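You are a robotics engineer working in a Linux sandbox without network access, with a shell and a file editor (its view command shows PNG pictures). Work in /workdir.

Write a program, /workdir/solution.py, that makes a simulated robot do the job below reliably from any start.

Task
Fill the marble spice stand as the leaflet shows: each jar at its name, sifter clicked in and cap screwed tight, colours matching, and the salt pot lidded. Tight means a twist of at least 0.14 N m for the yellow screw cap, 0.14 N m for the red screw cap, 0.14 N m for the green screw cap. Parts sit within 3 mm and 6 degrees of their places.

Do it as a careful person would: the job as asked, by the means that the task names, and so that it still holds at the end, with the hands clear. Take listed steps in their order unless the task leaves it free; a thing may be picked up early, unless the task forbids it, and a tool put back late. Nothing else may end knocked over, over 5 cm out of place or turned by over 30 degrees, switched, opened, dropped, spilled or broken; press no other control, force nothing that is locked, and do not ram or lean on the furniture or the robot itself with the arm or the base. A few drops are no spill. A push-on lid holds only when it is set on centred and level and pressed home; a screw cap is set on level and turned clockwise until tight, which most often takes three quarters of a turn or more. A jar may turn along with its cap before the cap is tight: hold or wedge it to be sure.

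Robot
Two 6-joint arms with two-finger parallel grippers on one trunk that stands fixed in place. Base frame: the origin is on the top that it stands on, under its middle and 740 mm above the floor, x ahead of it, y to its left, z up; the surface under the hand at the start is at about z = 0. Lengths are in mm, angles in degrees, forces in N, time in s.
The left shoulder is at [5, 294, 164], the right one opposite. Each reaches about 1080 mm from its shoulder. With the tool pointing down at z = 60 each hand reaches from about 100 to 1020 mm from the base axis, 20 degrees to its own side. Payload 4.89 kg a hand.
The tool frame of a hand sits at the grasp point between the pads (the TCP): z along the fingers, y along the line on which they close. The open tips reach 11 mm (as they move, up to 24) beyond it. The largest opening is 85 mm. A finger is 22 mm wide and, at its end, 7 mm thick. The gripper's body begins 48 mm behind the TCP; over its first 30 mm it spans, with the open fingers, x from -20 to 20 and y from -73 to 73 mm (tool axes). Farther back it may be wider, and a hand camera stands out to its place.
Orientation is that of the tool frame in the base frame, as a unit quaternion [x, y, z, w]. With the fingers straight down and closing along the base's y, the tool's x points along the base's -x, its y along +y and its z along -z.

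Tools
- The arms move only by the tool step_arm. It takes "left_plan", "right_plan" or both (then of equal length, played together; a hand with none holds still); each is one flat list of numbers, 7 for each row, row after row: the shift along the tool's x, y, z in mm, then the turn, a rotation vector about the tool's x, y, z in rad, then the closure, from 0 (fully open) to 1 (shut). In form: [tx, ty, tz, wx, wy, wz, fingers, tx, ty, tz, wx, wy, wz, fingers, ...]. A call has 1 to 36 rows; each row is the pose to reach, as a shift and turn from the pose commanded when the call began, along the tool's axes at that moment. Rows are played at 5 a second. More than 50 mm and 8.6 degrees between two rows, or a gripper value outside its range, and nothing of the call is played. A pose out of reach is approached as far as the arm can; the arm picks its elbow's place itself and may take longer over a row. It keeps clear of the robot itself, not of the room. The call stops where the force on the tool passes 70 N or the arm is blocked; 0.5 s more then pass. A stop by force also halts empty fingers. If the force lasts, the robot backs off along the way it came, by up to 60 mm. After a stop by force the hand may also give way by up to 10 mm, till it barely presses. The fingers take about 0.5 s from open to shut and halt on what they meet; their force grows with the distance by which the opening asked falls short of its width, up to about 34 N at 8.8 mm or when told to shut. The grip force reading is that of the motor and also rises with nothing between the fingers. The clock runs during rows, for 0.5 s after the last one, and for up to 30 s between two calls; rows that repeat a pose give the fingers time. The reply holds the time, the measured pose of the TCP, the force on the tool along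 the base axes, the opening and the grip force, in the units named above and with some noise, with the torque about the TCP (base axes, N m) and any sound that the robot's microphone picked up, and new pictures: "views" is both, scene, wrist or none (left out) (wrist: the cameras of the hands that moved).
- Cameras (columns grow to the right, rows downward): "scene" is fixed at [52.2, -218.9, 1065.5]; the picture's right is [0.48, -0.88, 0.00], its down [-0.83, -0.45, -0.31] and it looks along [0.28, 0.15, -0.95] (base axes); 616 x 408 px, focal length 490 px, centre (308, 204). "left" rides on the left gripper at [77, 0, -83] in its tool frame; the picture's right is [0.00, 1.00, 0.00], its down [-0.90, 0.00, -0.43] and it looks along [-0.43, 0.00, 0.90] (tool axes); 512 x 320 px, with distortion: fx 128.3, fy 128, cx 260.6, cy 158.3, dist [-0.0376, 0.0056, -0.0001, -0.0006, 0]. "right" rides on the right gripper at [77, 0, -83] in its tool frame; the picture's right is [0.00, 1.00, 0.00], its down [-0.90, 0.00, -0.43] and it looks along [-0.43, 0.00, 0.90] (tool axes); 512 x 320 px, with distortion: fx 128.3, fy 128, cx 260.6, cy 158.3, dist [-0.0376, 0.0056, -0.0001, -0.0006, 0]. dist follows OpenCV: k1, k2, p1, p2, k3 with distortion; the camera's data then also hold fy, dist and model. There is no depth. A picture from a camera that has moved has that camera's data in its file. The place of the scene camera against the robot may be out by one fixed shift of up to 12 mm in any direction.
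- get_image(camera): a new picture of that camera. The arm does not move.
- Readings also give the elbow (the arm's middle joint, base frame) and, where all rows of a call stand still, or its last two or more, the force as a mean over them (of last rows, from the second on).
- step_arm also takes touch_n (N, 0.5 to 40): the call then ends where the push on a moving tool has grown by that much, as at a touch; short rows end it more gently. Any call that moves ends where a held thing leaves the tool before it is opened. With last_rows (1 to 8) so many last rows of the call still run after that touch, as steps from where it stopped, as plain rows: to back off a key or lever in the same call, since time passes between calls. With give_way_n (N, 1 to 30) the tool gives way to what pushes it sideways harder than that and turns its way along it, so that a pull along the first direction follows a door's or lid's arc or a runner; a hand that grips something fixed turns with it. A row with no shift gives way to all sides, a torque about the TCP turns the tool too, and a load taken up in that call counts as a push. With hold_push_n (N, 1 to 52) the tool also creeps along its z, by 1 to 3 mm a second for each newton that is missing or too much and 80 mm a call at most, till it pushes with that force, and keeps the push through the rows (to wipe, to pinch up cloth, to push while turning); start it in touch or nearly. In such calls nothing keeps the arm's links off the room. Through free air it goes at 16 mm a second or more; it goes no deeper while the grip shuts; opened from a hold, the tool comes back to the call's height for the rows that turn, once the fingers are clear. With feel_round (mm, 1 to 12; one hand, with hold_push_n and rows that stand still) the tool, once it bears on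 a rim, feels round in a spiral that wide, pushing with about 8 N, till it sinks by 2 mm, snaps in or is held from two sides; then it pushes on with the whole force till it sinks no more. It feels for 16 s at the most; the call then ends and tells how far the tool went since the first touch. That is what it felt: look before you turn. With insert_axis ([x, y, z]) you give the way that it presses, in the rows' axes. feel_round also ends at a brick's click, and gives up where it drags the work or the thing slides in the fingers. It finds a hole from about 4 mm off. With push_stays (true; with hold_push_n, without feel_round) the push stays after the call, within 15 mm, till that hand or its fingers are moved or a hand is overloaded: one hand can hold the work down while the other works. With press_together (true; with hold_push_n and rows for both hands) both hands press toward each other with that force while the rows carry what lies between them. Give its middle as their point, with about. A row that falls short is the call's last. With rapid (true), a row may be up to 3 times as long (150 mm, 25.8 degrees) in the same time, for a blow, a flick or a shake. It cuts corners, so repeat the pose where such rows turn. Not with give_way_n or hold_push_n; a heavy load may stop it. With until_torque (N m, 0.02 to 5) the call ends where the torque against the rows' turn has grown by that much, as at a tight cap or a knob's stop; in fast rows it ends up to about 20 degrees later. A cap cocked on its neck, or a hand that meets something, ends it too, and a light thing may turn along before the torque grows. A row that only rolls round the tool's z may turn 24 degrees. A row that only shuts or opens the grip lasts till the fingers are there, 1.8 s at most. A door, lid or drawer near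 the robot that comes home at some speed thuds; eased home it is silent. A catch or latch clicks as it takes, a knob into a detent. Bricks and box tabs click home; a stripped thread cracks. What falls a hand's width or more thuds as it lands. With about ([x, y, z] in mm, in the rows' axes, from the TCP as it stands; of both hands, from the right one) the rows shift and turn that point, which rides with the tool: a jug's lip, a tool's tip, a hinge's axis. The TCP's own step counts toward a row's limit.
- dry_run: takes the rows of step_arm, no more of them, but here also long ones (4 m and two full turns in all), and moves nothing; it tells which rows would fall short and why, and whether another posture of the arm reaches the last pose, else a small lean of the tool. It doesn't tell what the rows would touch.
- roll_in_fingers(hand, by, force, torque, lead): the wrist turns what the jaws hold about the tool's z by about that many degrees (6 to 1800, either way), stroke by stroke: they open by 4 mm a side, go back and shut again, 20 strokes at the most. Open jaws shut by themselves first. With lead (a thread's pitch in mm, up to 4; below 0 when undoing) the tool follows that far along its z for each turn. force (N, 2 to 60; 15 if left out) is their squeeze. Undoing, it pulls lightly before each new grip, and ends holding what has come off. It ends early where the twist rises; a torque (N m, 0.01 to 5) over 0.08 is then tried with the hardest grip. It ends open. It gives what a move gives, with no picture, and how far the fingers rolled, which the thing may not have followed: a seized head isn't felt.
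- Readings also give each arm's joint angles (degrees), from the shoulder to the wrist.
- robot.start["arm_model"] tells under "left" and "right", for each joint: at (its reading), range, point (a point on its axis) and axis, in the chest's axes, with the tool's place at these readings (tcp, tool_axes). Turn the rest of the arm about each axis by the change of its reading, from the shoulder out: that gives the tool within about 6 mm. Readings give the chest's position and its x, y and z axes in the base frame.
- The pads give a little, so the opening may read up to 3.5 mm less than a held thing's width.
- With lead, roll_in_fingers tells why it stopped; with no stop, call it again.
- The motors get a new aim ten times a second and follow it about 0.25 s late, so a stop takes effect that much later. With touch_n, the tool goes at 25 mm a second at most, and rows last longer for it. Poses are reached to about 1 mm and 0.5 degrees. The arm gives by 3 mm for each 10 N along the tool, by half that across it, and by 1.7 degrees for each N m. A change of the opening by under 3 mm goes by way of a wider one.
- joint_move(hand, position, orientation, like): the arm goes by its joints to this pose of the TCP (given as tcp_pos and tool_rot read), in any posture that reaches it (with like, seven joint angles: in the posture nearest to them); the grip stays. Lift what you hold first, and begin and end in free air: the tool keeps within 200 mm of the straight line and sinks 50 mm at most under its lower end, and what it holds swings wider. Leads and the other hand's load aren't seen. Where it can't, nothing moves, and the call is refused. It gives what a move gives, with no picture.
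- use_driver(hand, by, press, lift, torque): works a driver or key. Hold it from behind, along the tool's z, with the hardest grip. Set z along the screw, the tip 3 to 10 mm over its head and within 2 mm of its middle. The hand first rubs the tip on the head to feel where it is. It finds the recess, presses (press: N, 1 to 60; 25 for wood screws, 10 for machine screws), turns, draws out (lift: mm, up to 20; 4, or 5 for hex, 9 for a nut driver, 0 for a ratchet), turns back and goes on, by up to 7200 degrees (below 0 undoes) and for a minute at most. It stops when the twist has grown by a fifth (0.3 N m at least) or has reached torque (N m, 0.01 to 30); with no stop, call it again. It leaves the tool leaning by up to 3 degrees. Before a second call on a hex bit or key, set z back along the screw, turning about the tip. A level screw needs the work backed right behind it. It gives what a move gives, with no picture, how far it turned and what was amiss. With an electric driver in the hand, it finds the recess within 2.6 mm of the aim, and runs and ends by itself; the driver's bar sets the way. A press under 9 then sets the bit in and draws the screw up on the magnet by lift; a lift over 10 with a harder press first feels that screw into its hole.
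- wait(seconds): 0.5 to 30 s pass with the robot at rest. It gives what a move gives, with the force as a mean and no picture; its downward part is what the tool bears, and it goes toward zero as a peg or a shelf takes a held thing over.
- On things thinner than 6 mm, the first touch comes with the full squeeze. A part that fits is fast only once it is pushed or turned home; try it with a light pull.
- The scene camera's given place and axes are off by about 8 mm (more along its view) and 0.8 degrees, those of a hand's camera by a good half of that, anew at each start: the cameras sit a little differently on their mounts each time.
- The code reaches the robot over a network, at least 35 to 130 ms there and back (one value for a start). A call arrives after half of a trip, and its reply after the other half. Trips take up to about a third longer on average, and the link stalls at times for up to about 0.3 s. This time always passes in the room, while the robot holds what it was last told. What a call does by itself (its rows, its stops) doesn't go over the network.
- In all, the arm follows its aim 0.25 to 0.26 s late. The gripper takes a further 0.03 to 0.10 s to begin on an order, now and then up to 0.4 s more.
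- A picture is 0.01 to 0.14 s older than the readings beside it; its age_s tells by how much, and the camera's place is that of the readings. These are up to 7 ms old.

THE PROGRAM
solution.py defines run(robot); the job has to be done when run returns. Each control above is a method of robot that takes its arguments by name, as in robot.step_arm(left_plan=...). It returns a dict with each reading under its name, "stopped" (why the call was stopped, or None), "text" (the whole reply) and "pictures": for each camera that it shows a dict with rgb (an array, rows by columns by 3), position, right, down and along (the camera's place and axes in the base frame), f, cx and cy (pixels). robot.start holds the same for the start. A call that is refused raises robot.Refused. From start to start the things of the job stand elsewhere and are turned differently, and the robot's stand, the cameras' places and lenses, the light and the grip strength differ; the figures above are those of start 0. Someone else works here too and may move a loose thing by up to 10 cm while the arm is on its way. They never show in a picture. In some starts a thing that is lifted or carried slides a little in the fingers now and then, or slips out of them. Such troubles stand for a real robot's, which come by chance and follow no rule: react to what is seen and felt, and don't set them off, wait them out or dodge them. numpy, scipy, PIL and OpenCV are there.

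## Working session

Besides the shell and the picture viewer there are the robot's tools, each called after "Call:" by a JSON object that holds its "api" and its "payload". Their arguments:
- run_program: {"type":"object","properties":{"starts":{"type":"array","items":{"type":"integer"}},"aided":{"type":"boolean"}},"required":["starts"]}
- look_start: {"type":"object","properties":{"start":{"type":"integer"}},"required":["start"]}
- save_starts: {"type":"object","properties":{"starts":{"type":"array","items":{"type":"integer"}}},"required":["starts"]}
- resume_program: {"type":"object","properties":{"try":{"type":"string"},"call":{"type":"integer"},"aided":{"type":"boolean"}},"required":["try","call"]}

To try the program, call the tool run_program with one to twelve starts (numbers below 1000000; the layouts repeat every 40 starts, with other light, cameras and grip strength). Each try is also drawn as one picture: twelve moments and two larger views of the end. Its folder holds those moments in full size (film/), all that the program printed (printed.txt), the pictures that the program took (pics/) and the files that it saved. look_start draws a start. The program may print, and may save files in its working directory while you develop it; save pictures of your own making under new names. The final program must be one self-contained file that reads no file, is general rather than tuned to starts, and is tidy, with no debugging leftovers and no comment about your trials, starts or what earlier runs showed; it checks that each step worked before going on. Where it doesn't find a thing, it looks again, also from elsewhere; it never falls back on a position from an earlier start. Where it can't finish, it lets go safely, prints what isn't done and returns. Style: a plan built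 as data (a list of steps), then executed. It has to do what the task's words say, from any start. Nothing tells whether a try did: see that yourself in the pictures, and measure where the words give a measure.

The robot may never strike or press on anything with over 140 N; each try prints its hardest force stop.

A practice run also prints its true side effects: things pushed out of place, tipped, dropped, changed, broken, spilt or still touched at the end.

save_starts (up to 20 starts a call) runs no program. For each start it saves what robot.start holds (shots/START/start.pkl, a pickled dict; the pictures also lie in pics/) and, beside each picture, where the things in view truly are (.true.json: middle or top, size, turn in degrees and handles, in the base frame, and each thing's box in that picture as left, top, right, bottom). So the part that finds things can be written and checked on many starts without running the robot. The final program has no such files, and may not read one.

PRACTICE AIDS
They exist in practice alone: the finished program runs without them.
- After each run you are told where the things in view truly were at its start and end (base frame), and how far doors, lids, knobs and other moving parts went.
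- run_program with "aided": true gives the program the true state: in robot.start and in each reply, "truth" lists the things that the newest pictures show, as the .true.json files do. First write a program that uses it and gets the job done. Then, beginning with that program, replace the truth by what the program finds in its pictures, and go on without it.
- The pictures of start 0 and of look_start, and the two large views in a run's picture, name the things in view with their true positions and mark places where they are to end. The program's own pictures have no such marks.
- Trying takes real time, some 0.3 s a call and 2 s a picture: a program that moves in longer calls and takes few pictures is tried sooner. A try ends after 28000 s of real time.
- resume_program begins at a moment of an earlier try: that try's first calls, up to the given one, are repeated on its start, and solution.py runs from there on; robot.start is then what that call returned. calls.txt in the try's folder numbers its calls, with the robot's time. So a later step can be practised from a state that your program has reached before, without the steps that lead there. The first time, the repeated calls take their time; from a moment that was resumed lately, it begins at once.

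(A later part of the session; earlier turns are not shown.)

```bash
cd /workdir; cat src/30_hand.py src/40_view.py
```

```text
# ------------------------------------------------------------------------------ moving the hands

ROW_SHIFT, ROW_TURN, CALL_ROWS, CALL_TURN = 42.0, 7.5, 34, 160.0
CRUISE = 122.0          # fingers and loads travel at this height, above all loose things
TRAVEL_GAP = 12.0


def rows_needed(a, b, shift=ROW_SHIFT):
    step = difference(a, b)
    return max(np.linalg.norm(step[:3]) / shift, np.linalg.norm(step[3:]) / ROW_TURN)


def straight(a, b, shift=ROW_SHIFT):
    """Poses on the straight way from a to b, one for each row."""
    count, step = int(rows_needed(a, b, shift)) + 1, difference(a, b)
    return [a @ small_pose(step * i / count) for i in range(1, count + 1)]


def backed(pose, distance):
    return pose @ make_pose(-Z * distance)


def thinned(poses):
    """Those poses after the first that are needed as rows."""
    kept = poses[:1]
    for pose, following in zip(poses[1:], poses[2:]):
        if rows_needed(kept[-1], following) > 1:
            kept.append(pose)
    return kept[1:] + poses[-1:]


class Rig:
    """The robot, its latest readings and the room as it knows it."""

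    def __init__(self, robot):
        self.robot, self.reading = robot, dict(robot.start)
        self.room = Room()
        self.left, self.right = Hand(self, 'left'), Hand(self, 'right')
        self.left.other, self.right.other = self.right, self.left
        self.hands = [self.left, self.right]

    def call(self, control, **arguments):
        """Use one of the robot's controls and take in its readings."""
        try:
            reply = getattr(self.robot, control)(**arguments)
        except self.robot.Refused as refusal:
            raise Trouble(f'{control} was refused: {refusal}') from refusal
        self.reading.update(reply)
        for hand in self.hands:
            hand.width = min(hand.read('grip_width'), OPEN)
        return reply

    def last_sound(self):
        """The latest sound that was heard since this was last asked."""
        return str(self.reading.pop('heard', ''))

    def go_home(self):
        """Take both hands home, each making way for the other where that is needed."""
        for hand in self.hands * 2:
            home = next(hand.perches()).tool
            if rows_needed(hand.pose, home) > 1:
                hand.reach(home)


class Hand:
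    """One arm with its gripper and camera; load is the part held and hold its pose in the tool."""

    def __init__(self, rig, side):
        self.rig, self.room, self.side, self.other = rig, rig.room, side, None
        self.width = self.opening = OPEN
        self.load, self.hold, self.grip = None, None, None
        self.mount, self.counter_colours = np.zeros(6), []

    def read(self, name):
        return self.rig.reading[f'{self.side}_{name}']

    @property
    def pose(self):
        axes = Rotation.from_quat(self.read('tool_rot')).as_matrix()
        return make_pose(self.read('tcp_pos'), axes)

    @property
    def posture(self):
        return Posture(self.side, np.delete(self.read('joint angles'), 2), self.width)

    def bearing_of(self, point):
        return heading(point - SHOULDER * MIRROR[self.side])

    def distance_to(self, points):
        return np.linalg.norm((points - SHOULDER * MIRROR[self.side])[..., :2], axis=-1)

    def supposing(self, width, load=None, hold=None):
        """A copy of the hand with another opening and load, to plan with."""
        hand = copy.copy(self)
        hand.width, hand.load, hand.hold = width, load, hold
        return hand

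    def posture_at(self, pose):
        joints = joints_for(self.side, pose)
        return None if joints is None else Posture(self.side, joints, self.width)

    def postures_to(self, start, goal):
        """Postures along a straight way, or None if a part of it is out of reach."""
        postures = [self.posture_at(pose) for pose in straight(start, goal, 20)]
        return None if None in postures else postures

    def underside(self, pose):
        """Height of the lowest point of fingers and load with the tool at pose."""
        low = (place_balls(pose, finger_balls(self.width)) @ [0, 0, 1, -1]).min()
        return min(low, self.load.lowest(pose @ self.hold)) if self.load else low

    def clear(self, postures, obstacles, gap, spare=0.0):
        """Whether arm and load keep gap to the obstacles, and spare to the robot, throughout."""
        for posture in postures:
            if posture is None or posture.self_gap() < spare or posture.room_gap(obstacles) < gap:
                return False
            if self.load:
                balls = place_balls(posture.tool @ self.hold, self.load.balls())
                if min(obstacles.gaps(balls).min(), ball_gap(balls, posture.post)) < gap:
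                    return False
        return True

    def can_pass(self, poses, obstacles, gap=2.0):
        """Whether the straight ways from each of the poses to the next are clear."""
        ways = (self.postures_to(a, b) for a, b in zip(poses, poses[1:]))
        return (self.clear([self.posture_at(poses[-1]), self.posture_at(poses[0])], obstacles, gap)
                and all(way and self.clear(way, obstacles, gap) for way in ways))

    def raised(self, pose, height=CRUISE):
        return shifted(pose, Z * max(height - self.underside(pose), 0))

    def swing(self, stops, step):
        """Postures from each of the stops to the next, with all joints turning evenly."""
        for a, b in zip(stops, stops[1:]):
            count = int(np.abs(b.joints - a.joints) @ [1, 1, 1, 0.5, 0.5, 0.3] / step) + 1
            for joints in np.linspace(a.joints, b.joints, count + 1)[1:]:
                yield Posture(self.side, joints, self.width)

    def perches(self):
        """Postures high over the counter, to rest in or to pass through; the first is home."""
        mirror = MIRROR[self.side]
        for height, radius, bearing in itertools.product(
                (300, 440, 600), (380, 520), (0, 25, -25, 50, -50, 75, -75, 100, -100)):
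            place = (SHOULDER * [1, 1, 0] + radius * turn(Z, bearing) @ X + height * Z) * mirror
            posture = self.posture_at(make_pose(place, pointing_down(bearing * mirror[1])))
            if posture and abs(place[1]) < 780:
                yield posture

    def routes(self, goal, avoid=None):
        """Clear ways that lead up, across and down to goal, each as a list of postures."""
        obstacles, here = self.room.obstacles([self.load]), self.posture
        nearest = min(here.gap_to(avoid) - 1, 0) if avoid else None

        def free(postures, gap, spare):
            return postures is not None and all(
                self.clear([p], obstacles, gap, spare) and not (avoid and p.gap_to(avoid) < nearest)
                for p in postures)

        if not self.clear([self.posture_at(goal)], obstacles, 2):
            return
        legs = []
        for height in (CRUISE, 180, 280):
            top = self.raised(goal, height)
            up = self.postures_to(self.pose, self.raised(self.pose, height))
            down, over = self.postures_to(top, goal), self.posture_at(top)
            if over and free(down, 2, 0):
                legs.append(([here] + (up if free(up, -2, -3) else []), [over] + down))
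        for perch, (up, down) in itertools.product([None, *self.perches()], legs):
            stops = [up[-1], perch, down[0]] if perch else [up[-1], down[0]]
            gap = min(TRAVEL_GAP, *(p.room_gap(obstacles) - 2 for p in (up[-1], down[0])))
            spare = min(TRAVEL_GAP, *(p.self_gap() - 1 for p in (up[-1], down[0])))
            if all(free(self.swing(stops, step), gap, spare) for step in (20, 3)):
                yield [*up, *self.swing(stops, 1.5), *down[1:]]

    def refuges(self, postures, margin=0.0):
        """Postures that leave room for the other arm in all of these; None stands for staying."""
        def gap(mine):
            return min(p.gap_to(mine) for p in postures)

        here, obstacles = self.posture, self.room.obstacles([self.load])
        if gap(here) > margin:
            return [None]
        gaps = {perch: gap(perch) for perch in self.perches() if self.clear([perch], obstacles, 12)}
        return sorted((perch for perch in gaps if gaps[perch] > margin), key=lambda perch:
                      np.abs(perch.joints - here.joints)[:3].sum() - 4 * min(gaps[perch], 80))

    def has_room(self, poses):
        """Whether the other arm could keep well away from this one at all of these poses."""
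        return bool(self.other.refuges([self.posture_at(pose) for pose in poses], 15))

    def follow(self, way):
        self.play(thinned([posture.tool for posture in way]))

    def retire(self, perch):
        """Go to the perch if that can be done with the other arm where it is."""
        way = next(self.routes(perch.tool, self.other.posture), None)
        if way:
            self.follow(way)
        return way is not None

    def give_way(self, postures):
        """Leave room for the other arm in all of these postures; tells whether that worked."""
        return any(perch is None or self.retire(perch) for perch in self.refuges(postures)[:6])

    def claim(self, poses):
        """Have the other arm leave room for this one at all of these poses."""
        postures = [posture for posture in map(self.posture_at, poses) if posture]
        if postures and not self.other.give_way(postures):
            raise Trouble(f'the {self.other.side} arm cannot get out of the way')

    def play(self, poses, **options):
        """Run the tool through poses.  Gives the last reply; only a touch may end it early."""
        while True:
            here = self.pose
            rows = [difference(here, pose) for pose in poses[:CALL_ROWS]]
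            rows = list(itertools.takewhile(lambda r: np.linalg.norm(r[3:]) < CALL_TURN, rows))
            plan = [float(number) for row in rows + rows[-1:]
                    for number in (*row[:3], *np.radians(row[3:]), 1 - self.opening / OPEN)]
            reply = self.rig.call('step_arm', **{f'{self.side}_plan': plan}, **options)
            if self.load and self.width < self.grip.width - 6:
                part, self.load = self.load, None
                part.pose, part.flat = self.room.landing(part, self.pose @ self.hold), False
                raise Trouble(f'the {part.name} has left the fingers')
            if options and (reply['stopped'] or len(rows) == len(poses)):
                return reply
            if reply['stopped'] or rows_needed(self.pose, poses[len(rows) - 1]) > 0.4:
                raise Trouble(f'the {self.side} arm was held up: {reply["stopped"]}')
            poses = poses[len(rows):]
            if not poses:
                return reply

    def reach(self, goal, onward=()):
        """Go to goal if there is a clear way, with room made for the poses that follow it."""
        ahead = [posture for posture in map(self.posture_at, onward) if posture]
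        for way in itertools.islice(self.routes(goal), 5):
            if self.other.give_way(way[::-3] + ahead):
                self.follow(way)
                return True
        return False

    def travel(self, goal, onward=()):
        """Go to goal, by way of both arms' homes if they block each other."""
        if not self.reach(goal, onward):
            self.rig.go_home()
            if not self.reach(goal, onward):
                raise Trouble(f'there is no clear way for the {self.side} hand')

    def slide(self, goal, shift=ROW_SHIFT, **options):
        """Go straight to goal."""
        self.claim(straight(self.pose, goal, 20))
        return self.play(straight(self.pose, goal, shift), **options)

    def settle(self, goal):
        """Go straight to goal and correct what is left of the way."""
        for _ in range(4):
            self.slide(goal)
            step = difference(self.pose, goal)
            if np.linalg.norm(step[:2]) < 0.7 and np.linalg.norm(step[3:]) < 0.5:
                return

    def feel(self, goal, force=5.0, shift=ROW_SHIFT):
        """Go slowly toward goal; tells whether something was touched on the way."""
        return bool(self.slide(goal, shift, touch_n=force)['stopped'])

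    def lower(self, goal):
        if self.feel(goal):
            raise Trouble(f'the {self.side} hand has touched something on its way down')

    def withdraw(self, back=0.0):
        """Go back along the fingers and then up to cruising height."""
        poses = [self.pose, backed(self.pose, back)]
        poses.append(self.raised(poses[-1]))
        poses = straight(*poses[:2], 15) + straight(*poses[1:])
        self.claim(poses)
        self.play(poses)

    def set_fingers(self, opening):
        self.opening = float(np.clip(opening, 0, OPEN))
        self.play([self.pose] * 2)


# ---------------------------------------------------------------------------------------- views

CAMERA = np.array([77.0, 0.0, -83.0])
CAMERA_AXES = np.array([[0, -0.903, -0.43], [1, 0, 0], [0, -0.43, 0.903]])

# For each paint: the hues at which it sets in, is full, begins to fade and is gone, and the
# saturations at which it sets in and is full.
PAINTS = {'yellow': ((38, 42, 64, 74), (0.12, 0.3)), 'ochre': ((22, 28, 42, 50), (0.45, 0.62)),
          'red': ((-24, -12, 14, 20), (0.12, 0.35)), 'green': ((75, 95, 150, 170), (0.08, 0.25)),
          'blue': ((195, 208, 232, 250), (0.1, 0.3)), 'brown': ((6, 15, 31, 36), (0.06, 0.2)),
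          'olive': ((43, 53, 95, 115), (0.08, 0.2))}


def ramp(values, low, high):
    return np.clip((values - low) / (high - low), 0, 1)


def grid(xs, ys, z):
    return np.stack(np.meshgrid(xs, ys, [z], indexing='ij'), axis=-1)[:, :, 0].astype(float)


def saturation_of(colours):
    return np.ptp(colours, axis=1) / colours.max(axis=1)


def pick_up(image, pixels):
    """The values of an image at an array of pixels with two leading axes."""
    return cv2.remap(image, pixels.astype(np.float32), None, cv2.INTER_LINEAR)


def hand_solids(width):
    """Fingers, knuckles and palm in the tool's frame, as far as they block the hand's camera."""
    tip, solids = tip_reach(width), [box((-38, -45, -150), (38, 45, -62))]
    for side in (1, -1):
        mirror = np.diag([1.0, side, 1.0, 1.0])
        solids += [box((-11.5, width / 2, tip - 40), (11.5, width / 2 + 8, tip + 0.5), mirror),
                   box((-15, width / 2 + 2, tip - 58), (15, width / 2 + 24, tip - 34), mirror),
                   box((-20, width / 2, -90), (20, 54 + width / 4, tip - 52), mirror),
                   box((-20, 8 + width / 5, -90), (20, 50, tip - 66), mirror)]
    return solids


class Outlook:
    """Where things show to a hand's camera when the tool is at a given pose."""

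    def __init__(self, hand, tool, posture):
        picture = hand.rig.robot.start['pictures'][hand.side]
        self.rows, self.columns = picture['rgb'].shape[:2]
        self.lens = picture['f'], picture['fy'], picture['cx'], picture['cy'], picture['dist']
        self.tool, self.mount = tool, hand.mount
        self.nominal = tool @ make_pose(CAMERA, CAMERA_AXES)
        self.arms = np.vstack([posture.post, posture.housing, posture.forearm,
                               BASES[hand.other.side]])
        self.fingers = [Solid(tool @ s.pose, s.half, False) for s in hand_solids(hand.width)]
        load = hand.load.solids(tool @ hand.hold) if hand.load else []
        self.in_front = Solids(self.fingers + load)

    def camera(self, mount=None):
        return self.nominal @ small_pose(self.mount if mount is None else mount)

    @property
    def eye(self):
        return self.camera()[:3, 3]

    def pixels(self, points, mount=None):
        """Columns and rows at which points show; far outside the picture if they do not."""
        local = apply(inverse(self.camera(mount)), points)
        depth = np.maximum(local[..., 2], np.hypot(local[..., 0], local[..., 1]) / 3.2 + 1e-6)
        x, y = local[..., 0] / depth, local[..., 1] / depth
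        fx, fy, cx, cy, (k1, k2, p1, p2, _) = self.lens
        r2 = x * x + y * y
        scale = 1 + k1 * r2 + k2 * r2 * r2
        return np.stack([fx * (x * scale + 2 * p1 * x * y + p2 * (r2 + 2 * x * x)) + cx,
                         fy * (y * scale + 2 * p2 * x * y + p1 * (r2 + 2 * y * y)) + cy], axis=-1)

    def sees(self, points, obstacles=None):
        """Whether points lie in the picture with nothing that is known in front of them."""
        pixels, eye = self.pixels(points), self.eye
        seen = np.all((pixels > 3) & (pixels < [self.columns - 4, self.rows - 4]), axis=1)
        seen[seen] = ~self.in_front.hide(eye, points[seen])
        rays, balls = points[seen] - eye, self.arms[:, :3] - eye
        along = unit(rays) @ balls.T
        missed = (balls ** 2).sum(axis=1) - along ** 2 > self.arms[:, 3] ** 2
        reach = np.linalg.norm(rays, axis=1, keepdims=True)
        seen[seen] = (missed | (along < 0) | (along > reach)).all(axis=1)
        if obstacles is not None:
            seen[seen] = ~obstacles.hide(eye, points[seen])
        return seen


class View(Outlook):
    """A new picture from a hand's camera."""

    def __init__(self, hand):
        picture = hand.rig.call('get_image', camera=hand.side)['pictures'][hand.side]
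        super().__init__(hand, hand.pose, hand.posture)
        axes = Rotation.from_matrix(np.c_[picture['right'], picture['down'], picture['along']])
        self.nominal[:3, :3] = axes.as_matrix()
        self.arms = np.vstack([self.arms, hand.other.posture.links, hand.other.posture.palm])
        self.side, self.rgb, self.layers = hand.side, np.asarray(picture['rgb'], np.float32), {}
        counter = grid(range(60, 441, 20), range(-480, 481, 20), 0).reshape(-1, 3)
        self.colours = pick_up(self.rgb, self.pixels(counter)[None])[0, self.sees(counter)] + 1
        self.all_colours = hand.counter_colours
        self.all_colours.append(self.colours)

    def of_load(self):
        """The same view, with the load as a thing to look at rather than as a hindrance."""
        view = copy.copy(self)
        view.in_front = Solids(self.fingers)
        vars(view).pop('unblocked', None)
        return view

    @cached_property
    def unblocked(self):
        """An image that is 1 where the robot does not block the view."""
        rows, columns = self.rows, self.columns
        fx, fy, cx, cy, distortion = self.lens
        pixels = grid(np.arange(3.5, columns, 8), np.arange(3.5, rows, 8), 0)
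        rays = cv2.undistortPoints(pixels[..., :2].reshape(-1, 1, 2),
                                   np.array([[fx, 0, cx], [0, fy, cy], [0, 0, 1]]), distortion)
        rays = unit(np.c_[rays[:, 0], np.ones(len(rays))])
        seen = self.sees(apply(self.camera(), rays * 900)).reshape(pixels.shape[:2]).T
        return ramp(cv2.resize(seen.astype(np.float32), (columns, rows)), 0.5, 1)

    def counter_grey(self):
        """The colour of the bare counter: in this view if it shows enough, else in all so far."""
        pooled = np.vstack(self.all_colours)
        limit = np.percentile(saturation_of(pooled), 35) + 0.15
        own, pooled = (c[saturation_of(c) < limit] for c in (self.colours, pooled))
        greys = own if len(own) >= 15 else pooled
        values = greys.mean(axis=1, keepdims=True)
        return np.median(greys / values, axis=0) * np.median(values)

    @cached_property
    def hsv(self):
        """Hue, saturation and value, scaled so that the counter is a grey of value 1."""
        grey = self.counter_grey()
        balanced = np.minimum(self.rgb / grey, 255 / grey.max())    # overexposed channels end alike
        hue, saturation, value = cv2.split(cv2.cvtColor(balanced.astype(np.float32),
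                                                        cv2.COLOR_RGB2HSV))
        hue += 12 * (saturation - 0.5)      # in the shade, yellow turns deeper and more orange
        return (hue + 60) % 360 - 60, saturation, value

    def layer(self, paint):
        """An image of how much each pixel looks like this paint, from 0 to 1.

        White is lighter than the counter as a whole, pale is lighter than what lies around it.
        """
        if paint not in self.layers:
            hue, saturation, value = self.hsv
            if paint == 'white':
                layer = ramp(value * (1 - saturation), 1.0, 1.7) * ramp(saturation, 0.35, 0.2)
            elif paint == 'light':
                layer = np.log(np.clip(value, 0.6, 1.8)) * (1 - self.layer('white'))
            elif paint == 'pale':
                pale = cv2.GaussianBlur(value * (1 - saturation), (0, 0), 0.6)
                ground = cv2.blur(cv2.morphologyEx(pale, cv2.MORPH_OPEN, np.ones((23, 23))), (9, 9))
                layer = ramp(pale / (ground + 0.25), 1.05, 1.6) * ramp(saturation, 0.4, 0.22)
            else:
                hues, saturations = PAINTS[paint]
                layer = (ramp(hue, *hues[:2]) * ramp(hue, hues[3], hues[2])
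                         * ramp(saturation, *saturations))
                strength = layer * saturation * value
                fringe = 0.2 * cv2.dilate(strength, np.ones((5, 5)))
                layer = layer * ramp(strength - fringe, 0.05, 0.18)
            self.layers[paint] = layer.astype(np.float32)
        return self.layers[paint]
```

```bash
cd /workdir; cat src/70_grasp.py src/80_skills.py
```

```text
# --------------------------------------------------------------------- picking up and setting down

# A grasp is a hand, a grip, the opening to come with, the tool's pose and the part's pose in it.
Grasp = namedtuple('Grasp', 'hand grip opening pose hold')

OWN_GROUND = 265.0      # this near to its base an arm is in the way of the other one
EASY_REACH = 760.0
NEAREST_TIPS = {64: 82.0, 58: 89.0, 50: 96.0}   # how near to a base the tips get at each lean
LEANS = [0] + [side * lean for lean in (15, 30, 40, 50, 60, 70) for side in (1, -1)]
CROSSWISE = [side * lean for lean in (75, 90, 105, 120, 135) for side in (1, -1)]
FROM_BELOW = [side * lean for lean in (130, 140) for side in (1, -1)]


def holding(grip, lean):
    """The pose in the tool of a part gripped with the fingers leaning so far from its axis.

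    In a shallow grip, leaning fingers bear near their lower corner.  None if too little bears.
    """
    angle, aside = np.radians(abs(lean)), grip.aside * np.sign(lean)
    drop = grip.depth + 2.6 - (11 - abs(aside)) * np.sin(angle)
    depth = min(grip.depth, drop / max(abs(np.cos(angle)), 0.01))
    axes = pointing_down(0, lean)
    place = Z * grip.height - axes @ (aside, 0, tip_reach(grip.width) - depth)
    return inverse(make_pose(place, axes)) if depth > 1.8 else None


def holdings(part, grips, leans):
    """Each grip, lean and hold in which the part bears on the pads and clears the knuckles."""
    for grip, lean in itertools.product(grips, leans):
        hold = holding(grip, lean)
        if hold is not None and Solids(part.solids(hold)).gaps(knuckle_balls(grip.width)).min() > 2:
            yield grip, lean, hold


def standoff(part, hold):
    """How far the fingers must go back to be well clear of a part held thus."""
    return tip_reach(0) - apply(hold, part.corners())[:, 2].min() + 12


def spun(pose, yaw):
    return pose @ make_pose(axes=turn(Z, yaw))


def yaw_of(pose):
    return heading(np.cross(pose[:3, 1], Z))


def awkwardness(hand, pose, obstacles):
    """A cost for bending the wrist and for coming near to things; infinite if out of reach."""
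    posture = hand.posture_at(pose)
    if not hand.clear([posture], obstacles, 2):
        return np.inf
    yaw = wrapped(yaw_of(pose) - hand.bearing_of(pose[:3, 3]))
    return (abs(yaw) / 90 + ((180 - tilt_of(pose)) / 45) ** 2
            + max(16 - posture.room_gap(obstacles), 0) / 5 + max(12 - posture.self_gap(), 0) / 5)


def above_ground(room, pose, narrow, wide):
    """Whether the corners of the finger tips stay off counter and boards between two openings."""
    corners = apply(pose, [(x, side * (width / 2 + out), tip_reach(width))
                           for width in np.linspace(narrow, wide, 4)
                           for x in (-11, 11) for side in (-1, 1) for out in (0, 7.5)])
    return np.all(corners[:, 2] > room.ground(corners, 3) + 0.8)


def way_in(hand, pose, back):
    return [hand.raised(backed(pose, back)), backed(pose, back), pose]


def grasps(hands, part, grips, leans):
    """The possible grasps with these hands, grips and leans, the best first."""
    room, options = hands[0].room, []
    obstacles = room.obstacles([part, *room.under(part)])
    for (rank, hand), (grip, lean, hold), slack in itertools.product(
            enumerate(hands), holdings(part, grips, leans), (24, 12)):
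        opening = grip.width + slack
        for yaw in range(0, 360, grip.step):
            pose = spun(part.pose, yaw) @ inverse(hold)
            if abs(pose[2, 1]) < 0.4 and above_ground(room, pose, grip.width, opening):
                repeats = sum(np.exp(-rows_needed(pose, old) / 4) for old in part.tried)
                cost = (awkwardness(hand.supposing(opening), pose, obstacles) + 2 * rank
                        + 2 * grips.index(grip) + (lean / 45) ** 2 + 6 * abs(pose[2, 1])
                        + (24 - slack) / 6 + 3 * repeats)
                options += [(cost, Grasp(hand, grip, opening, pose, hold))] * int(cost < np.inf)
    for _, grasp in sorted(options, key=lambda option: option[0]):
        hand = grasp.hand.supposing(grasp.opening)
        laden = hand.supposing(grasp.grip.width, part, grasp.hold)
        way = way_in(hand, grasp.pose, standoff(part, grasp.hold))
        if (hand.can_pass(way, obstacles) and hand.has_room(way)
                and laden.can_pass([way[1], laden.raised(way[1])], obstacles, -2)):
            yield grasp


def seat_pose(hand, part, grip, hold):
    """The best pose for the tool to bring the part, held thus, to its seat; None if none works."""
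    room = hand.room
    obstacles = room.obstacles([part, *room.stack(part)])
    laden, bare = hand.supposing(grip.width, part, hold), hand.supposing(grip.width + 12)
    poses = [spun(room.seat(part), yaw) @ inverse(hold) for yaw in range(0, 360, grip.step)]
    costs = np.array([awkwardness(bare, pose, obstacles) for pose in poses])
    if part.kind is CAP:
        costs = np.max([np.roll(costs, steps) for steps in range(-6, 7)], axis=0) + costs / 10
    for cost, pose in sorted(zip(costs, poses), key=lambda option: option[0]):
        if cost < np.inf and bare.can_pass([laden.raised(pose), pose], obstacles):
            return pose
    return None


def free_spots(hand, part):
    """Level places with room around them and in easy reach, the nearest to the part first."""
    room = hand.room
    points = grid(range(220, 541, 20), range(-480, 481, 20), 0).reshape(-1, 3)
    points[:, 2] = room.ground(points)
    gaps = room.obstacles([part]).gaps(np.c_[points + 12 * Z, np.zeros(len(points))])
    distances = np.linalg.norm((points - part.middle)[:, :2], axis=1)
    own, other = hand.distance_to(points), hand.other.distance_to(points)
    handy = (np.minimum(own, other) > OWN_GROUND + 10) & (own < EASY_REACH)
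    off_edges = np.abs(room.beside_boards(points) - 6) > 40
    good = (gaps > 55) & off_edges & handy & (distances > 40)
    chosen = []
    for point in points[good][np.argsort((distances - 4 * np.minimum(gaps, 100))[good])]:
        if all(np.linalg.norm(point - other) > 50 for other in chosen):
            chosen.append(point)
    return chosen[:12]


def rest_pose(hand, part, grip, hold, tilt=0):
    """A pose for the tool that puts the part, held thus, on a free spot; None if none works.

    With a tilt of 90 the part is laid down, so that it is easy to raise from there.
    """
    room = hand.room
    obstacles, back = room.obstacles([part]), standoff(part, hold)
    laden, bare = hand.supposing(grip.width, part, hold), hand.supposing(grip.width + 16)
    for spot in free_spots(hand, part):
        options = []
        for yaw, spin in itertools.product(range(0, 360, 30), (0, 180) if tilt else [0]):
            axes = turn(Z, yaw) @ turn(Y, tilt) @ turn(Z, spin)
            rest = make_pose(spot - axes[:, 2] * part.height / 2, axes)
            rest = shifted(rest, Z * (spot[2] - part.lowest(rest)))
            cost = awkwardness(bare, rest @ inverse(hold), obstacles)
            if tilt:
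                raising = spun(rest, spin) @ inverse(holding(grip, 45))
                cost += min(awkwardness(h.supposing(grip.width + 24), raising, obstacles)
                            for h in hand.rig.hands)
            options.append((cost, rest @ inverse(hold)))
        for cost, pose in sorted(options, key=lambda option: option[0]):
            way = way_in(bare, pose, back)
            if (cost < np.inf and above_ground(room, pose, grip.width, bare.width)
                    and bare.can_pass(way, obstacles, 6) and bare.has_room(way)
                    and laden.can_pass([laden.raised(pose), pose], obstacles, 6)):
                return pose
    return None


def take(part, grasp):
    """Close the fingers on the part, checking on the way that it is still there."""
    hand, room, back = grasp.hand, grasp.hand.room, standoff(part, grasp.hold)
    part.tried.append(grasp.pose)
    hand.set_fingers(grasp.opening)
    top, before, pose = way_in(hand, grasp.pose, back)
    hand.travel(top, [before, pose])
    hand.lower(before)
    expected = grasp.pose @ grasp.hold
    view = View(hand)
    seen, agreed = track_part(view, room, part, expected)
    aside = np.cross((seen - expected)[:3, 3], unit(part.middle - view.eye))
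    if agreed < 0.4 or np.linalg.norm(aside) > 4.5:
        raise Trouble(f'the {part.name} is not where it was')
    part.pose = seen if part.flat else expected
    pose = part.pose @ inverse(grasp.hold)
    hand.settle(backed(pose, back))
    hand.lower(pose)
    hand.settle(pose)
    hand.set_fingers(0)
    if abs(hand.width - grasp.grip.width) > 3:
        raise Trouble(f'the fingers have not closed on the {part.name} as they should')
    hand.load, hand.grip, hand.hold = part, grasp.grip, inverse(hand.pose) @ part.pose
    hand.hold[1, 3] -= apply(hand.hold, Z * grasp.grip.height)[1]


def check_hold(hand, view):
    """Follow the load if it has slid down in the fingers."""
    part, grip, view = hand.load, hand.grip, view.of_load()
    down = unit(-view.tool[2, :3] * [1, 0, 1])
    holds = np.array([shifted(hand.hold, down * slide)
                      for slide in np.arange(part.height - grip.height + grip.depth)])
    alike = likeness([view], part_sketch(part), view.tool @ holds)
    if alike.max() > alike[0] + 0.2:
        agreed = [agreement([view], partial(part_edges, part), pose) for pose in view.tool @ holds]
        hand.hold = holds[np.argmax(alike + agreed)]


def release(hand, slack=12):
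    hand.load.pose, hand.load = hand.pose @ hand.hold, None
    hand.set_fingers(hand.grip.width + slack)


def set_down_here(hand):
    """Lower the load till it rests on something, and let go of it."""
    back = standoff(hand.load, hand.hold)
    hand.feel(shifted(hand.pose, Z * (-10 - hand.underside(hand.pose))), 3, shift=2)
    release(hand, 16)
    hand.withdraw(back)


def set_down(hand):
    """Put the load on a free, level spot, upright if it can be done, and let go of it."""
    part = hand.load
    check_hold(hand, View(hand))
    poses = (rest_pose(hand, part, hand.grip, hand.hold, tilt) for tilt in (0, 90))
    pose = next((pose for pose in poses if pose is not None), None)
    if pose is None:
        raise Trouble(f'there is no place to set the {part.name} down')
    hand.travel(hand.raised(pose), way_in(hand, pose, standoff(part, hand.hold)))
    if hand.feel(shifted(pose, Z * 14)):
        spot = apply(pose @ hand.hold, Z * part.height / 2) * [1, 1, 0]
        hand.room.touched.append(rod(spot, spot + Z * 30, 30))
        raise Trouble('something stands on the spot that seemed free')
    set_down_here(hand)


def handlings(part):
    """Grips, leans and destination for each way to handle the part, the most direct first."""
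    main = part.kind.grips[:1]
    if part.flat:
        yield main, [0], seat_pose
    if tilt_of(part.pose) < 45:
        yield part.kind.grips, LEANS, rest_pose
    elif tilt_of(part.pose) > 150 and part.kind.name in UPSIDE_DOWN_GRIPS:
        yield [UPSIDE_DOWN_GRIPS[part.kind.name]], FROM_BELOW, partial(rest_pose, tilt=90)
    else:
        yield main, LEANS, rest_pose
        yield part.kind.grips, CROSSWISE, partial(rest_pose, tilt=90)


def choose_grasp(rig, part):
    """A grasp, or None, and whether it serves for the seat.

    A hand keeps away from the other one's base if it can.
    """
    both = hands_by_nearness(rig, part.middle)
    for hands in [both] if both[0].distance_to(part.middle) > OWN_GROUND else [both[:1], both[1:]]:
        for grips, leans, destination in handlings(part):
            useless = set()
            for grasp in grasps(hands, part, grips, leans):
                key = grasp.hand, grasp.hold.tobytes()
                if key not in useless:
                    if destination(grasp.hand, part, grasp.grip, grasp.hold) is not None:
                        return grasp, destination is seat_pose
                    useless.add(key)
    return None, False


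def draw_out(rig, part):
    """Pinch a part that is too near to an arm's base, and draw it outward.

    The robot lets its fingers come that near only if they stay just above the counter.
    """
    hand = hands_by_nearness(rig, part.middle)[0]
    obstacles, ahead = rig.room.obstacles([part]), hand.bearing_of(part.middle)
    for lean, yaw in itertools.product(NEAREST_TIPS, sorted(range(-50, 51, 10), key=abs)):
        axes, outward = pointing_down(ahead + yaw, -lean), turn(Z, ahead + yaw) @ X
        short = max(NEAREST_TIPS[lean] - hand.distance_to(part.middle), -4)
        width = np.ptp(apply(part.pose, part.corners()) @ axes[:, 1])
        bare = hand.supposing(min(width + 12, OPEN))
        tip = part.middle * [1, 1, 0] + short * outward + 1.2 * Z
        pose = make_pose(tip - axes @ (-11, 0, tip_reach(min(width, OPEN))), axes)
        entry, drawn = shifted(pose, 36 * outward), shifted(part.pose, 36 * outward)
        way = way_in(bare, entry, 8)
        if (width < OPEN - 6 and bare.can_pass(way, obstacles, -4)
                and above_ground(rig.room, entry, width, bare.width)
                and obstacles.gaps(place_balls(drawn, part.balls())).min() > 4
                and hand.reach(way[0], [*way, pose])):
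            hand.set_fingers(bare.width)
            hand.lower(way[1])
            hand.settle(entry)
            hand.feel(pose, shift=4)
            hand.set_fingers(0)
            hand.slide(entry, 4)
            hand.set_fingers(bare.width)
            hand.withdraw(8)
            part.pose = drawn
            return
    raise Trouble(f'the {part.name} is out of reach')


# ------------------------------------------------------------------------------- fitting the parts

TIGHT = 0.25            # N m
THREAD_PITCH = 3.0


def look_at_seat(hand, part, yaw):
    """Look straight down on the part's seat, following the stand if it has been moved."""
    room = hand.room
    for _ in range(3):
        seat = apply(room.seat(part), Z * part.height * part.fitted)
        point = np.r_[seat[:2], max(seat[2] + 10, STAND_TOP)]
        yaw_here = wrapped(yaw - hand.bearing_of(point))
        view = look_at([hand], point, Vantage(yaw_here + 180, 20, CRUISE + 10, yaw_here),
                       ['stand', part, *room.stack(part)])
        if view and track_stand([view], room, room.stand):
            return view
        find_stand(hand)
    raise Trouble('the stand does not show as it should')


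def note_play(view, room, vessel):
    """Measure how a jar or pot sits in its pocket; tells whether it shows there."""
    pose, agreed = track_part(view, room, vessel, room.seat(vessel))
    play = room.play[vessel.pocket] @ inverse(room.seat(vessel)) @ pose
    if agreed < 0.35 or np.linalg.norm(play[:3, 3]) > 3:
        return False
    room.play[vessel.pocket] = make_pose(play[:3, 3])
    room.place_stand(room.stand)
    return True


def lower_onto_seat(hand):
    """Lower the load till it rests on its seat, feeling round for the way in if it catches."""
    room, part, kind = hand.room, hand.load, hand.load.kind
    check_hold(hand, View(hand))
    for _ in range(3):
        pose = seat_pose(hand, part, hand.grip, hand.hold)
        if pose is None:
            break
        view = look_at_seat(hand, part, yaw_of(pose))
        check_hold(hand, view)
        if len(room.stack(part)) == 1:
            note_play(view, room, room.stack(part)[0])
        pose = seat_pose(hand, part, hand.grip, hand.hold)
        if pose is None:
            break
        hand.travel(hand.raised(pose, max(CRUISE, kind.seat + kind.lead_in + 15)))
        hover = shifted(pose, Z * (kind.lead_in + 5))
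        if not hand.feel(hover):
            hand.settle(hover)
            touched = hand.feel(shifted(pose, Z * -7), 7, shift=3)
            if touched and hand.pose[2, 3] - pose[2, 3] > kind.resting:
                hand.play([hand.pose], hold_push_n=10, feel_round=3)
            if touched and -4 < hand.pose[2, 3] - pose[2, 3] <= kind.resting:
                return
        hand.withdraw()
    raise Trouble(f'the {part.name} does not go onto its seat')


def is_seated(room, part):
    offset = inverse(room.seat(part)) @ part.pose
    x, y, z = offset[:3, 3]
    return np.hypot(x, y) < 3 and abs(z) < part.kind.resting and tilt_of(offset) < 5


def seated_grasp(rig, part):
    """A grasp for a part that rests on its seat already, or None."""
    grip, proud = part.kind.grips[0], part.pose[2, 3] - part.kind.seat
    for hand in hands_by_nearness(rig, part.middle):
        pose = seat_pose(hand, part, grip, holding(grip, 0))
        if pose is not None:
            pose = shifted(pose, Z * max(proud, 0))
            return Grasp(hand, grip, grip.width + 12, pose, holding(grip, 0))
    return None


def set_on(rig, part):
    """Bring the part onto its seat; gives the hand, which still holds it there.

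    A part that leans, lies or is hard to get at is first stood on a free spot.  A sifter or cap
    that is on its jar already is not lifted, since the jar might come along.
    """
    for _ in range(6):
        find(rig, part)
        grasp = part.kind in (SIFTER, CAP) and is_seated(rig.room, part) and seated_grasp(rig, part)
        if grasp:
            take(part, grasp)
            return grasp.hand
        grasp, direct = choose_grasp(rig, part)
        if grasp is None:
            draw_out(rig, part)
            continue
        take(part, grasp)
        grasp.hand.withdraw(standoff(part, grasp.hold))
        if direct:
            lower_onto_seat(grasp.hand)
            return grasp.hand
        set_down(grasp.hand)
    raise Trouble(f'the {part.name} will not stand level')


def press(hand, part, force):
    """Press on the part with shut fingers; gives how far it then stands proud of its seat."""
    top = apply(hand.room.seat(part), Z * (part.height + tip_reach(0)))
    pose = make_pose(top, pointing_down(yaw_of(hand.pose)))
    hand.slide(shifted(pose, Z * 14))
    hand.set_fingers(0)
    hand.settle(shifted(pose, Z * 14))
    hand.feel(shifted(pose, Z * (-6 - force / 2)), force, shift=2)
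    proud = hand.pose[2, 3] - pose[2, 3]
    hand.withdraw()
    return proud


def roll(hand, degrees):
    """Turn the cap between the fingers; tells whether it became tight."""
    reply = hand.rig.call('roll_in_fingers', hand=hand.side, by=degrees, force=25,
                          torque=TIGHT if degrees > 0 else 4 * TIGHT,
                          lead=THREAD_PITCH * np.sign(degrees))
    return 'torque asked for' in str(reply['stopped'])


def stand_in_pocket(rig, part):
    """Stand a jar or the pot in its pocket, and see that it is there."""
    hand = set_on(rig, part)
    release(hand)
    hand.withdraw()
    part.fitted = True
    view = look_at_seat(hand, part, yaw_of(hand.pose))
    if not (note_play(view, rig.room, part) or inspect(rig, part) and is_seated(rig.room, part)):
        raise Trouble(f'the {part.name} does not show in its pocket')


def click_in(rig, part):
    """Press a sifter into its jar's neck; it must go all the way in and not pop out again."""
    hand = set_on(rig, part)
    release(hand)
    proud = press(hand, part, 15)
    if rig.last_sound().endswith('pop') or abs(proud) > 1.2:
        raise Trouble(f'the {part.name} has not clicked in')


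def screw_tight(rig, part):
    """Screw a cap on till the twist is reached, and feel that it has gone all the way down."""
    hand = set_on(rig, part)
    grip_pose = hand.pose
    tight = roll(hand, 900) or roll(hand, 360)
    part.pose, hand.load, hand.opening = rig.room.seat(part), None, hand.width
    proud = press(hand, part, 6)
    if tight and proud > 1.5:
        unscrew(hand, part, grip_pose)
        raise Trouble(f'the {part.name} has jammed on its neck')
    if not tight or proud < -2.5:
        raise Trouble(f'the {part.name} is not tight')


def unscrew(hand, part, pose):
    """Undo a cap; the hand ends holding it if it has come off."""
    hand.set_fingers(hand.grip.width + 16)
    hand.lower(pose)
    roll(hand, -720)
    if abs(hand.width - hand.grip.width) < 3:
        hand.load, hand.opening = part, 0.0
    else:
        hand.opening = hand.width


def press_home(rig, part):
    """Press the lid onto the pot, and see that it sits down and centred."""
    hand = set_on(rig, part)
    release(hand)
    if abs(press(hand, part, 30)) > 1.5:
        raise Trouble(f'the {part.name} is not home')
    room = rig.room
    view = look_at_seat(hand, part, yaw_of(hand.pose))
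    part.pose, agreed = track_part(view, room, part, room.seat(part), room.stack(part))
    offset = apply(inverse(room.stand), part.middle) - X * POCKETS[part.pocket]
    if agreed > GOOD_SUPPORT and np.hypot(*offset[:2]) > 2.3:
        raise Trouble(f'the {part.name} is not centred')


def free_hand(hand, put_away, back):
    """Bring the hand, empty, to cruising height."""
    if hand.load:
        hand.withdraw()
        put_away(hand)
    if hand.opening == 0 and hand.width > 2:
        hand.set_fingers(hand.width + 14)
    if hand.underside(hand.pose) < CRUISE - 5:
        hand.withdraw(back)


def clear_hands(rig):
    """Let go of what is held, on a free spot if it can be done, and take both hands home."""
    for put_away, back in ((set_down, 15), (set_down, 0), (set_down_here, 0)):
        try:
            for hand in rig.hands:
                free_hand(hand, put_away, back)
            rig.go_home()
            return
        except Trouble as trouble:
            print(trouble)
```

```bash
cd /workdir; cat src/90_plan.py src/60_find.py
```

```text
# ------------------------------------------------------------------------------------- the plan

# A step is a panel of the leaflet; the parts of one panel may be fitted in any order.
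Step = namedtuple('Step', 'skill parts')

ROUNDS, ATTEMPTS = 2, 3
PLAN = [
    Step(stand_in_pocket, ['turmeric jar', 'paprika jar', 'parsley jar']),
    Step(click_in, ['yellow sifter', 'red sifter', 'green sifter']),
    Step(screw_tight, ['yellow cap', 'red cap', 'green cap']),
    Step(stand_in_pocket, ['salt pot']),
    Step(press_home, ['salt pot lid']),
]


def attempt(rig, skill, part):
    """Try once to fit the part; if that goes wrong, say why and free the hands."""
    try:
        skill(rig, part)
        part.fitted, part.pose = True, rig.room.seat(part)
    except Trouble as trouble:
        part.fitted = False
        print(f'{part.name}: {trouble}')
        clear_hands(rig)


def carry_out(rig, step):
    """Fit the step's parts, beginning with those that are most in the way of an arm."""
    def elbow_room(part):
        return 0 if part.pose is None else min(hand.distance_to(part.middle) for hand in rig.hands)

    parts = sorted((rig.room.parts[name] for name in step.parts), key=elbow_room)
    for _ in range(ROUNDS):
        for part, _ in itertools.product(parts, range(ATTEMPTS)):
            if not part.fitted:
                attempt(rig, step.skill, part)
        if all(part.fitted for part in parts):
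            return
        place_furniture(survey(rig, MIDDLE + SIDES), rig.room)
    raise Trouble('the later steps cannot be taken')


def run(robot):
    """Do the job, and tell what is left undone."""
    rig = Rig(robot)
    try:
        get_bearings(rig)
        for step in PLAN:
            carry_out(rig, step)
    except Trouble as trouble:
        print(trouble)
    clear_hands(rig)
    undone = [part.name for part in rig.room.parts.values() if not part.fitted]
    print(f'Not done: {", ".join(undone)}' if undone else 'The spice stand is filled.')
# --------------------------------------------------------------------------------- finding things

Match = namedtuple('Match', 'score part pose flat')
# A vantage puts the camera at a bearing and radius from the thing to be seen, with the hand at a
# height and yaw.  Bearing and yaw count from the direction in which the arm reaches out.
Vantage = namedtuple('Vantage', 'bearing radius height yaw')

CLOSE_BY = [Vantage(90, 100, CRUISE, 0), Vantage(-90, 100, CRUISE, 0), Vantage(180, 80, CRUISE, 0)]
ALL_ROUND = [Vantage(120, 90, CRUISE, -60), Vantage(180, 120, 200, 0), Vantage(240, 90, CRUISE, 60)]
FROM_AFAR = [Vantage(120, 140, 220, -45), Vantage(180, 100, 240, 0), Vantage(240, 140, 220, 45)]
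# Place, yaw and pitch of the left tool for a survey of the counter; the right one mirrors them.
# Toward the sides an arm's shoulder sweeps low over the counter, so the middle is seen first.
MIDDLE = [((420, 150, 260), 0, 22), ((390, 170, 250), 0, 0), ((330, 130, 230), -10, -35),
          ((300, 200, 250), -60, -30)]
SIDES = [((420, 290, 260), 0, 22), ((390, 400, 250), 0, 0), ((300, 300, 260), -60, -20)]
OUTSKIRTS = [((470, 480, 230), 20, 10), ((400, 560, 230), 60, 0), ((440, 60, 230), -20, 20),
             ((200, 150, 230), -80, 0), ((120, 170, 250), -110, 0)]
FAIR_MATCH, GOOD_MATCH, GOOD_SUPPORT, FAINT_LIKENESS, CLEAR_LIKENESS = 0.18, 0.32, 0.55, 0.33, 0.5


def best_of(matches):
    return max(matches, key=lambda match: match.score, default=None)


def measure(views, room, part, guess):
    """The part's exact pose near guess: flat on counter or board if that fits, else as it is."""
    obstacles, shape = room.obstacles([part]), partial(part_edges, part)
    top = Z * part.kind.pieces[-1 if part.kind is not LID else 1].top

    def alike(rival, pose):
        return likeness(views, part_sketch(rival), pose[None])[0]

    def fit(pose, flat, reaches):
        pose = fit_edges(views, shape, pose, (0, 1, 5) if flat else range(6), obstacles, reaches)
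        return Match(agreement(views, shape, pose, obstacles) * alike(part, pose), part, pose, flat)

    best = fit(guess, False, (4, 3, 2, 2, 1.5, 1.5))
    place, axes = apply(best.pose, top) * [1, 1, 0], level(best.pose)[:3, :3]
    over_counter = obstacles.gaps(np.r_[place + Z * BOARD_TOP, 0][None])[0] > 0
    if over_counter and tilt_of(best.pose) < 60 and best.pose[2, 3] < BOARD_TOP + 30:
        flat = best_of(fit(make_pose(place + Z * z, axes), True, (4, 3, 2, 1.5))
                       for z in (0, BOARD_TOP))
        best = best_of([best, fit(flat.pose, False, (2, 2, 1.5, 1.5))])
        if flat.score > 0.9 * best.score or tilt_of(best.pose) < 4:
            best = flat
    rivals = [p for p in room.parts.values() if p.kind is part.kind]
    likest = max(rivals, key=lambda rival: alike(rival, best.pose))
    return best if likest is part else best._replace(score=0.0)


def overturned(views, room, match):
    """A match for the part lying upside down at the same place, scored by its underside."""
    part, obstacles = match.part, room.obstacles([match.part])
    x, y, _ = apply(match.pose, Z * part.height / 2)
    poses = (fit_edges(views, partial(part_edges, part), make_pose(place, turn(X, 180)), (0, 1),
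                       obstacles) for place in ((x, y, z + part.height) for z in (0, BOARD_TOP)))
    return best_of(Match(agreement(views, partial(underside_edges, part), pose, obstacles),
                         part, pose, False) for pose in poses)


def candidates(views, room, part, near=None):
    """Matches for the part wherever one of its clues shows."""
    obstacles, sketch, matches = room.obstacles([part]), part_sketch(part), []
    for clue in clues(part):
        for spot in spots(views, clue, obstacles, near):
            shown = best_views(views, spot, obstacles, 5)
            if len(shown) >= 2:
                pose, score = evolve(shown, sketch, resting_poses(part, clue, spot),
                                     (4, 4, 4, 8, 8, 8), Z * clue.anchor)
                if score > 0.3:
                    matches.append(measure(shown, room, part, pose))
    return matches


def adopt(match):
    match.part.pose, match.part.flat = match.pose, match.flat


def place_parts(views, room, parts):
    """Give each of the parts its best match whose place is not taken by a better one."""
    for part in parts:
        part.pose = None
    matches = [match for part in parts for match in candidates(views, room, part)]
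    for match in sorted(matches, key=lambda match: -match.score):
        middle = apply(match.pose, Z * match.part.height / 2)
        if (match.part.pose is None and match.score > FAIR_MATCH
                and room.obstacles().gaps(np.r_[middle, 8][None])[0] > 0):
            adopt(match)


def hands_by_nearness(rig, point):
    return sorted(rig.hands, key=lambda hand: hand.distance_to(point))


def viewpoints(hands, point, vantage, without):
    """Hands and poses that have point in sight, those nearest to the vantage first."""
    def cost(option):
        rank, swerve, farther, yaw, pitch = option
        return 3 * rank + abs(swerve) / 35 + farther / 50 + abs(yaw) / 60 + abs(pitch) / 25

    room = hands[0].room
    obstacles = room.obstacles([hand.load for hand in hands])
    in_between = room.obstacles([*without, *(hand.load for hand in hands)])
    around = surroundings(point, in_between)
    options = itertools.product(range(len(hands)), (0, 35, -35, 70, -70), (0, 50, 110),
                                (0, 40, -40, 80, -80, 120, -120, 180), (0, 20, -20, 45))
    for rank, swerve, farther, yaw, pitch in sorted(options, key=cost):
        hand = hands[rank]
        ahead = hand.bearing_of(point)
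        eye = point + turn(Z, ahead + vantage.bearing + swerve) @ X * (vantage.radius + farther)
        axes = pointing_down(ahead + vantage.yaw + yaw, pitch)
        pose = hand.raised(make_pose((eye - axes @ CAMERA) * [1, 1, 0], axes), vantage.height)
        posture = hand.posture_at(pose)
        if (hand.clear([posture], obstacles, 8)
                and Outlook(hand, pose, posture).sees(around, in_between).mean() > 0.8):
            yield hand, pose


def look_at(hands, point, vantage, without=()):
    """A view of point from as near to the vantage as one of the hands can get, or None."""
    for hand, pose in itertools.islice(viewpoints(hands, point, vantage, without), 8):
        if hand.reach(pose):
            return View(hand)
    return None


def look_over(hands, point, vantages, without=()):
    views = (look_at(hands, point, vantage, without) for vantage in vantages)
    return [view for view in views if view]


def survey(rig, stations):
    """A view with each hand from each of the stations that it can get to."""
    views = []
    for hand in rig.hands:
        side = -MIRROR[hand.side][1]
        for place, yaw, pitch in stations:
            pose = make_pose(np.array(place) * [1, side, 1], pointing_down(yaw * side, pitch))
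            if hand.reach(pose):
                views.append(View(hand))
    return views


def place_furniture(views, room):
    """Find what must be left alone: leaflet, dish, walls and the two boards."""
    room.leaflet, _ = search_level(views, leaflet_sketch(), range(420, 600, 12),
                                   range(-220, 260, 15))
    room.dish, _ = search_level(views, slab_sketch(DISH_HALF, 15, 'blue'), range(500, 700, 12),
                                range(300, 760, 12))
    room.back_wall = search_wall(views, 0, range(620, 800, 4), range(-580, -330, 15))
    room.left_wall = search_wall(views, 1, range(540, 900, 5), range(150, 550, 20))
    for side, half in BOARD_HALVES.items():
        ys = -MIRROR[side][1] * np.arange(120, 520, 20)
        room.boards[side], _ = search_level(views, slab_sketch(half, BOARD_TOP, 'light'),
                                            range(200, 460, 20), ys, range(-24, 25, 12))


def get_bearings(rig):
    """Survey the counter, calibrate both cameras on the stand and find the parts."""
    room = rig.room
    for hand in rig.hands:
        hand.slide(shifted(hand.pose, Z * max(340 - hand.pose[2, 3], 0)))
        hand.slide(shifted(hand.pose, X * min(400 - hand.pose[0, 3], 0)))
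    for _ in range(4):
        views = survey(rig, MIDDLE)
        place_furniture(views, room)
        room.stand, _ = search_stand(views)
        obstacles = room.obstacles(['stand'])
        for hand in rig.hands:
            views += look_over([hand], apply(room.stand, Z * STAND_TOP), ALL_ROUND, ['stand'])
            own = [view for view in views if view.side == hand.side]
            room.stand = calibrate(hand, own, room.stand, obstacles)
        agreed = support(views, stand_edges, room.stand, obstacles) or [0]
        if np.percentile(agreed, 15) > GOOD_SUPPORT:
            place_parts(views, room, [part for part in room.parts.values() if part.kind is JAR])
            views += survey(rig, SIDES)
            place_furniture(views, room)
            place_parts(views, room, room.parts.values())
            return
        for hand in rig.hands:
            hand.mount[:] = 0
    raise Trouble('the stand is not to be found')


def review(views, room, parts):
    """Follow those of the parts that the views show to have been moved."""
    for part in parts:
        shown = best_views(views, part.middle, room.obstacles([part]), 3)
        if len(shown) >= 2 and likeness(shown, part_sketch(part), part.pose[None]) < FAINT_LIKENESS:
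            match = best_of(candidates(views, room, part, part.middle))
            if match and match.score > GOOD_MATCH:
                adopt(match)


def inspect(rig, part):
    """Look the part over from close by; tells whether it is now known well enough to be gripped."""
    before = part.middle
    views = look_over(hands_by_nearness(rig, before), before, CLOSE_BY, [part])
    if len(views) < 2:
        return False
    review(views, rig.room, [p for p in rig.room.loose_parts() if p is not part])
    match = best_of([measure(views, rig.room, part, part.pose),
                     *candidates(views, rig.room, part, before)])
    if part.tried and part.kind.name in UPSIDE_DOWN_GRIPS and match.score > 0:
        other = overturned(views, rig.room, match)
        match = other if other.score > GOOD_SUPPORT else match
    if match.score < GOOD_MATCH:
        return False
    adopt(match)
    agreed = support(views, partial(part_edges, part), part.pose, rig.room.obstacles([part]))
    return np.linalg.norm(part.middle - before) < 30 and min(agreed) > 0.4


def search_around(rig, part):
    if part.pose is not None:
        views = look_over(hands_by_nearness(rig, part.middle), part.middle, FROM_AFAR,
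                          ['stand', *rig.room.parts.values()])
        match = best_of(candidates(views, rig.room, part))
        if match and match.score > FAIR_MATCH:
            adopt(match)


def search_everywhere(rig, part):
    """Survey the whole counter; a part that is not on it is next looked for on its seat."""
    views = survey(rig, MIDDLE + SIDES + OUTSKIRTS)
    place_furniture(views, rig.room)
    if not track_stand(views, rig.room, rig.room.stand):
        locate_stand(views, rig.room)
    place_parts(views, rig.room, [p for p in rig.room.parts.values() if not p.fitted])
    if part.pose is None:
        part.pose = rig.room.seat(part)


def find(rig, part):
    """Make sure of the part's pose, searching ever wider if it is not where it was."""
    for search in (None, search_around, search_everywhere):
        if search:
            search(rig, part)
        if part.pose is not None and any(inspect(rig, part) for _ in range(2)):
            return
    raise Trouble(f'the {part.name} is not to be found')


def track_stand(views, room, guess):
    """Refine the stand's pose; tells whether the views show it about where it is guessed."""
    before = room.stand
    room.place_stand(guess)
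    obstacles = room.obstacles(['stand'])
    pose = fit_edges(views, stand_edges, guess, (0, 1, 5), obstacles, (4, 3, 2, 1.5, 1.5))
    seen = all(agreement(views, shape, pose, obstacles) > GOOD_SUPPORT
               for shape in (stand_edges, stand_ends))
    room.place_stand(pose if seen else before)
    return seen


def locate_stand(views, room):
    """Search the views for the stand; tells whether they show it."""
    pose, alike = search_stand(views)
    pose = fit_edges(views, stand_edges, pose, (0, 1, 5), None, (8, 6, 4))
    return alike > CLEAR_LIKENESS and track_stand(views, room, pose)


def find_stand(hand):
    room = hand.room
    for _ in range(3):
        views = look_over([hand], apply(room.stand, Z * STAND_TOP), FROM_AFAR,
                          ['stand', *room.parts.values()])
        if locate_stand(views, room):
            return
    raise Trouble('the stand is not to be found')


def track_part(view, room, part, pose, without=()):
    """The pose shifted over the counter till it fits the view, and the support for it there."""
    obstacles, shape = room.obstacles([part, *without]), partial(part_edges, part)
    upright = tilt_of(pose) < 1
    pose = fit_edges([view], shape, pose, (0, 1, 5) if upright else (0, 1, 2), obstacles,
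                     (4, 3, 2, 1.5))
    return pose, agreement([view], shape, pose, obstacles)
```

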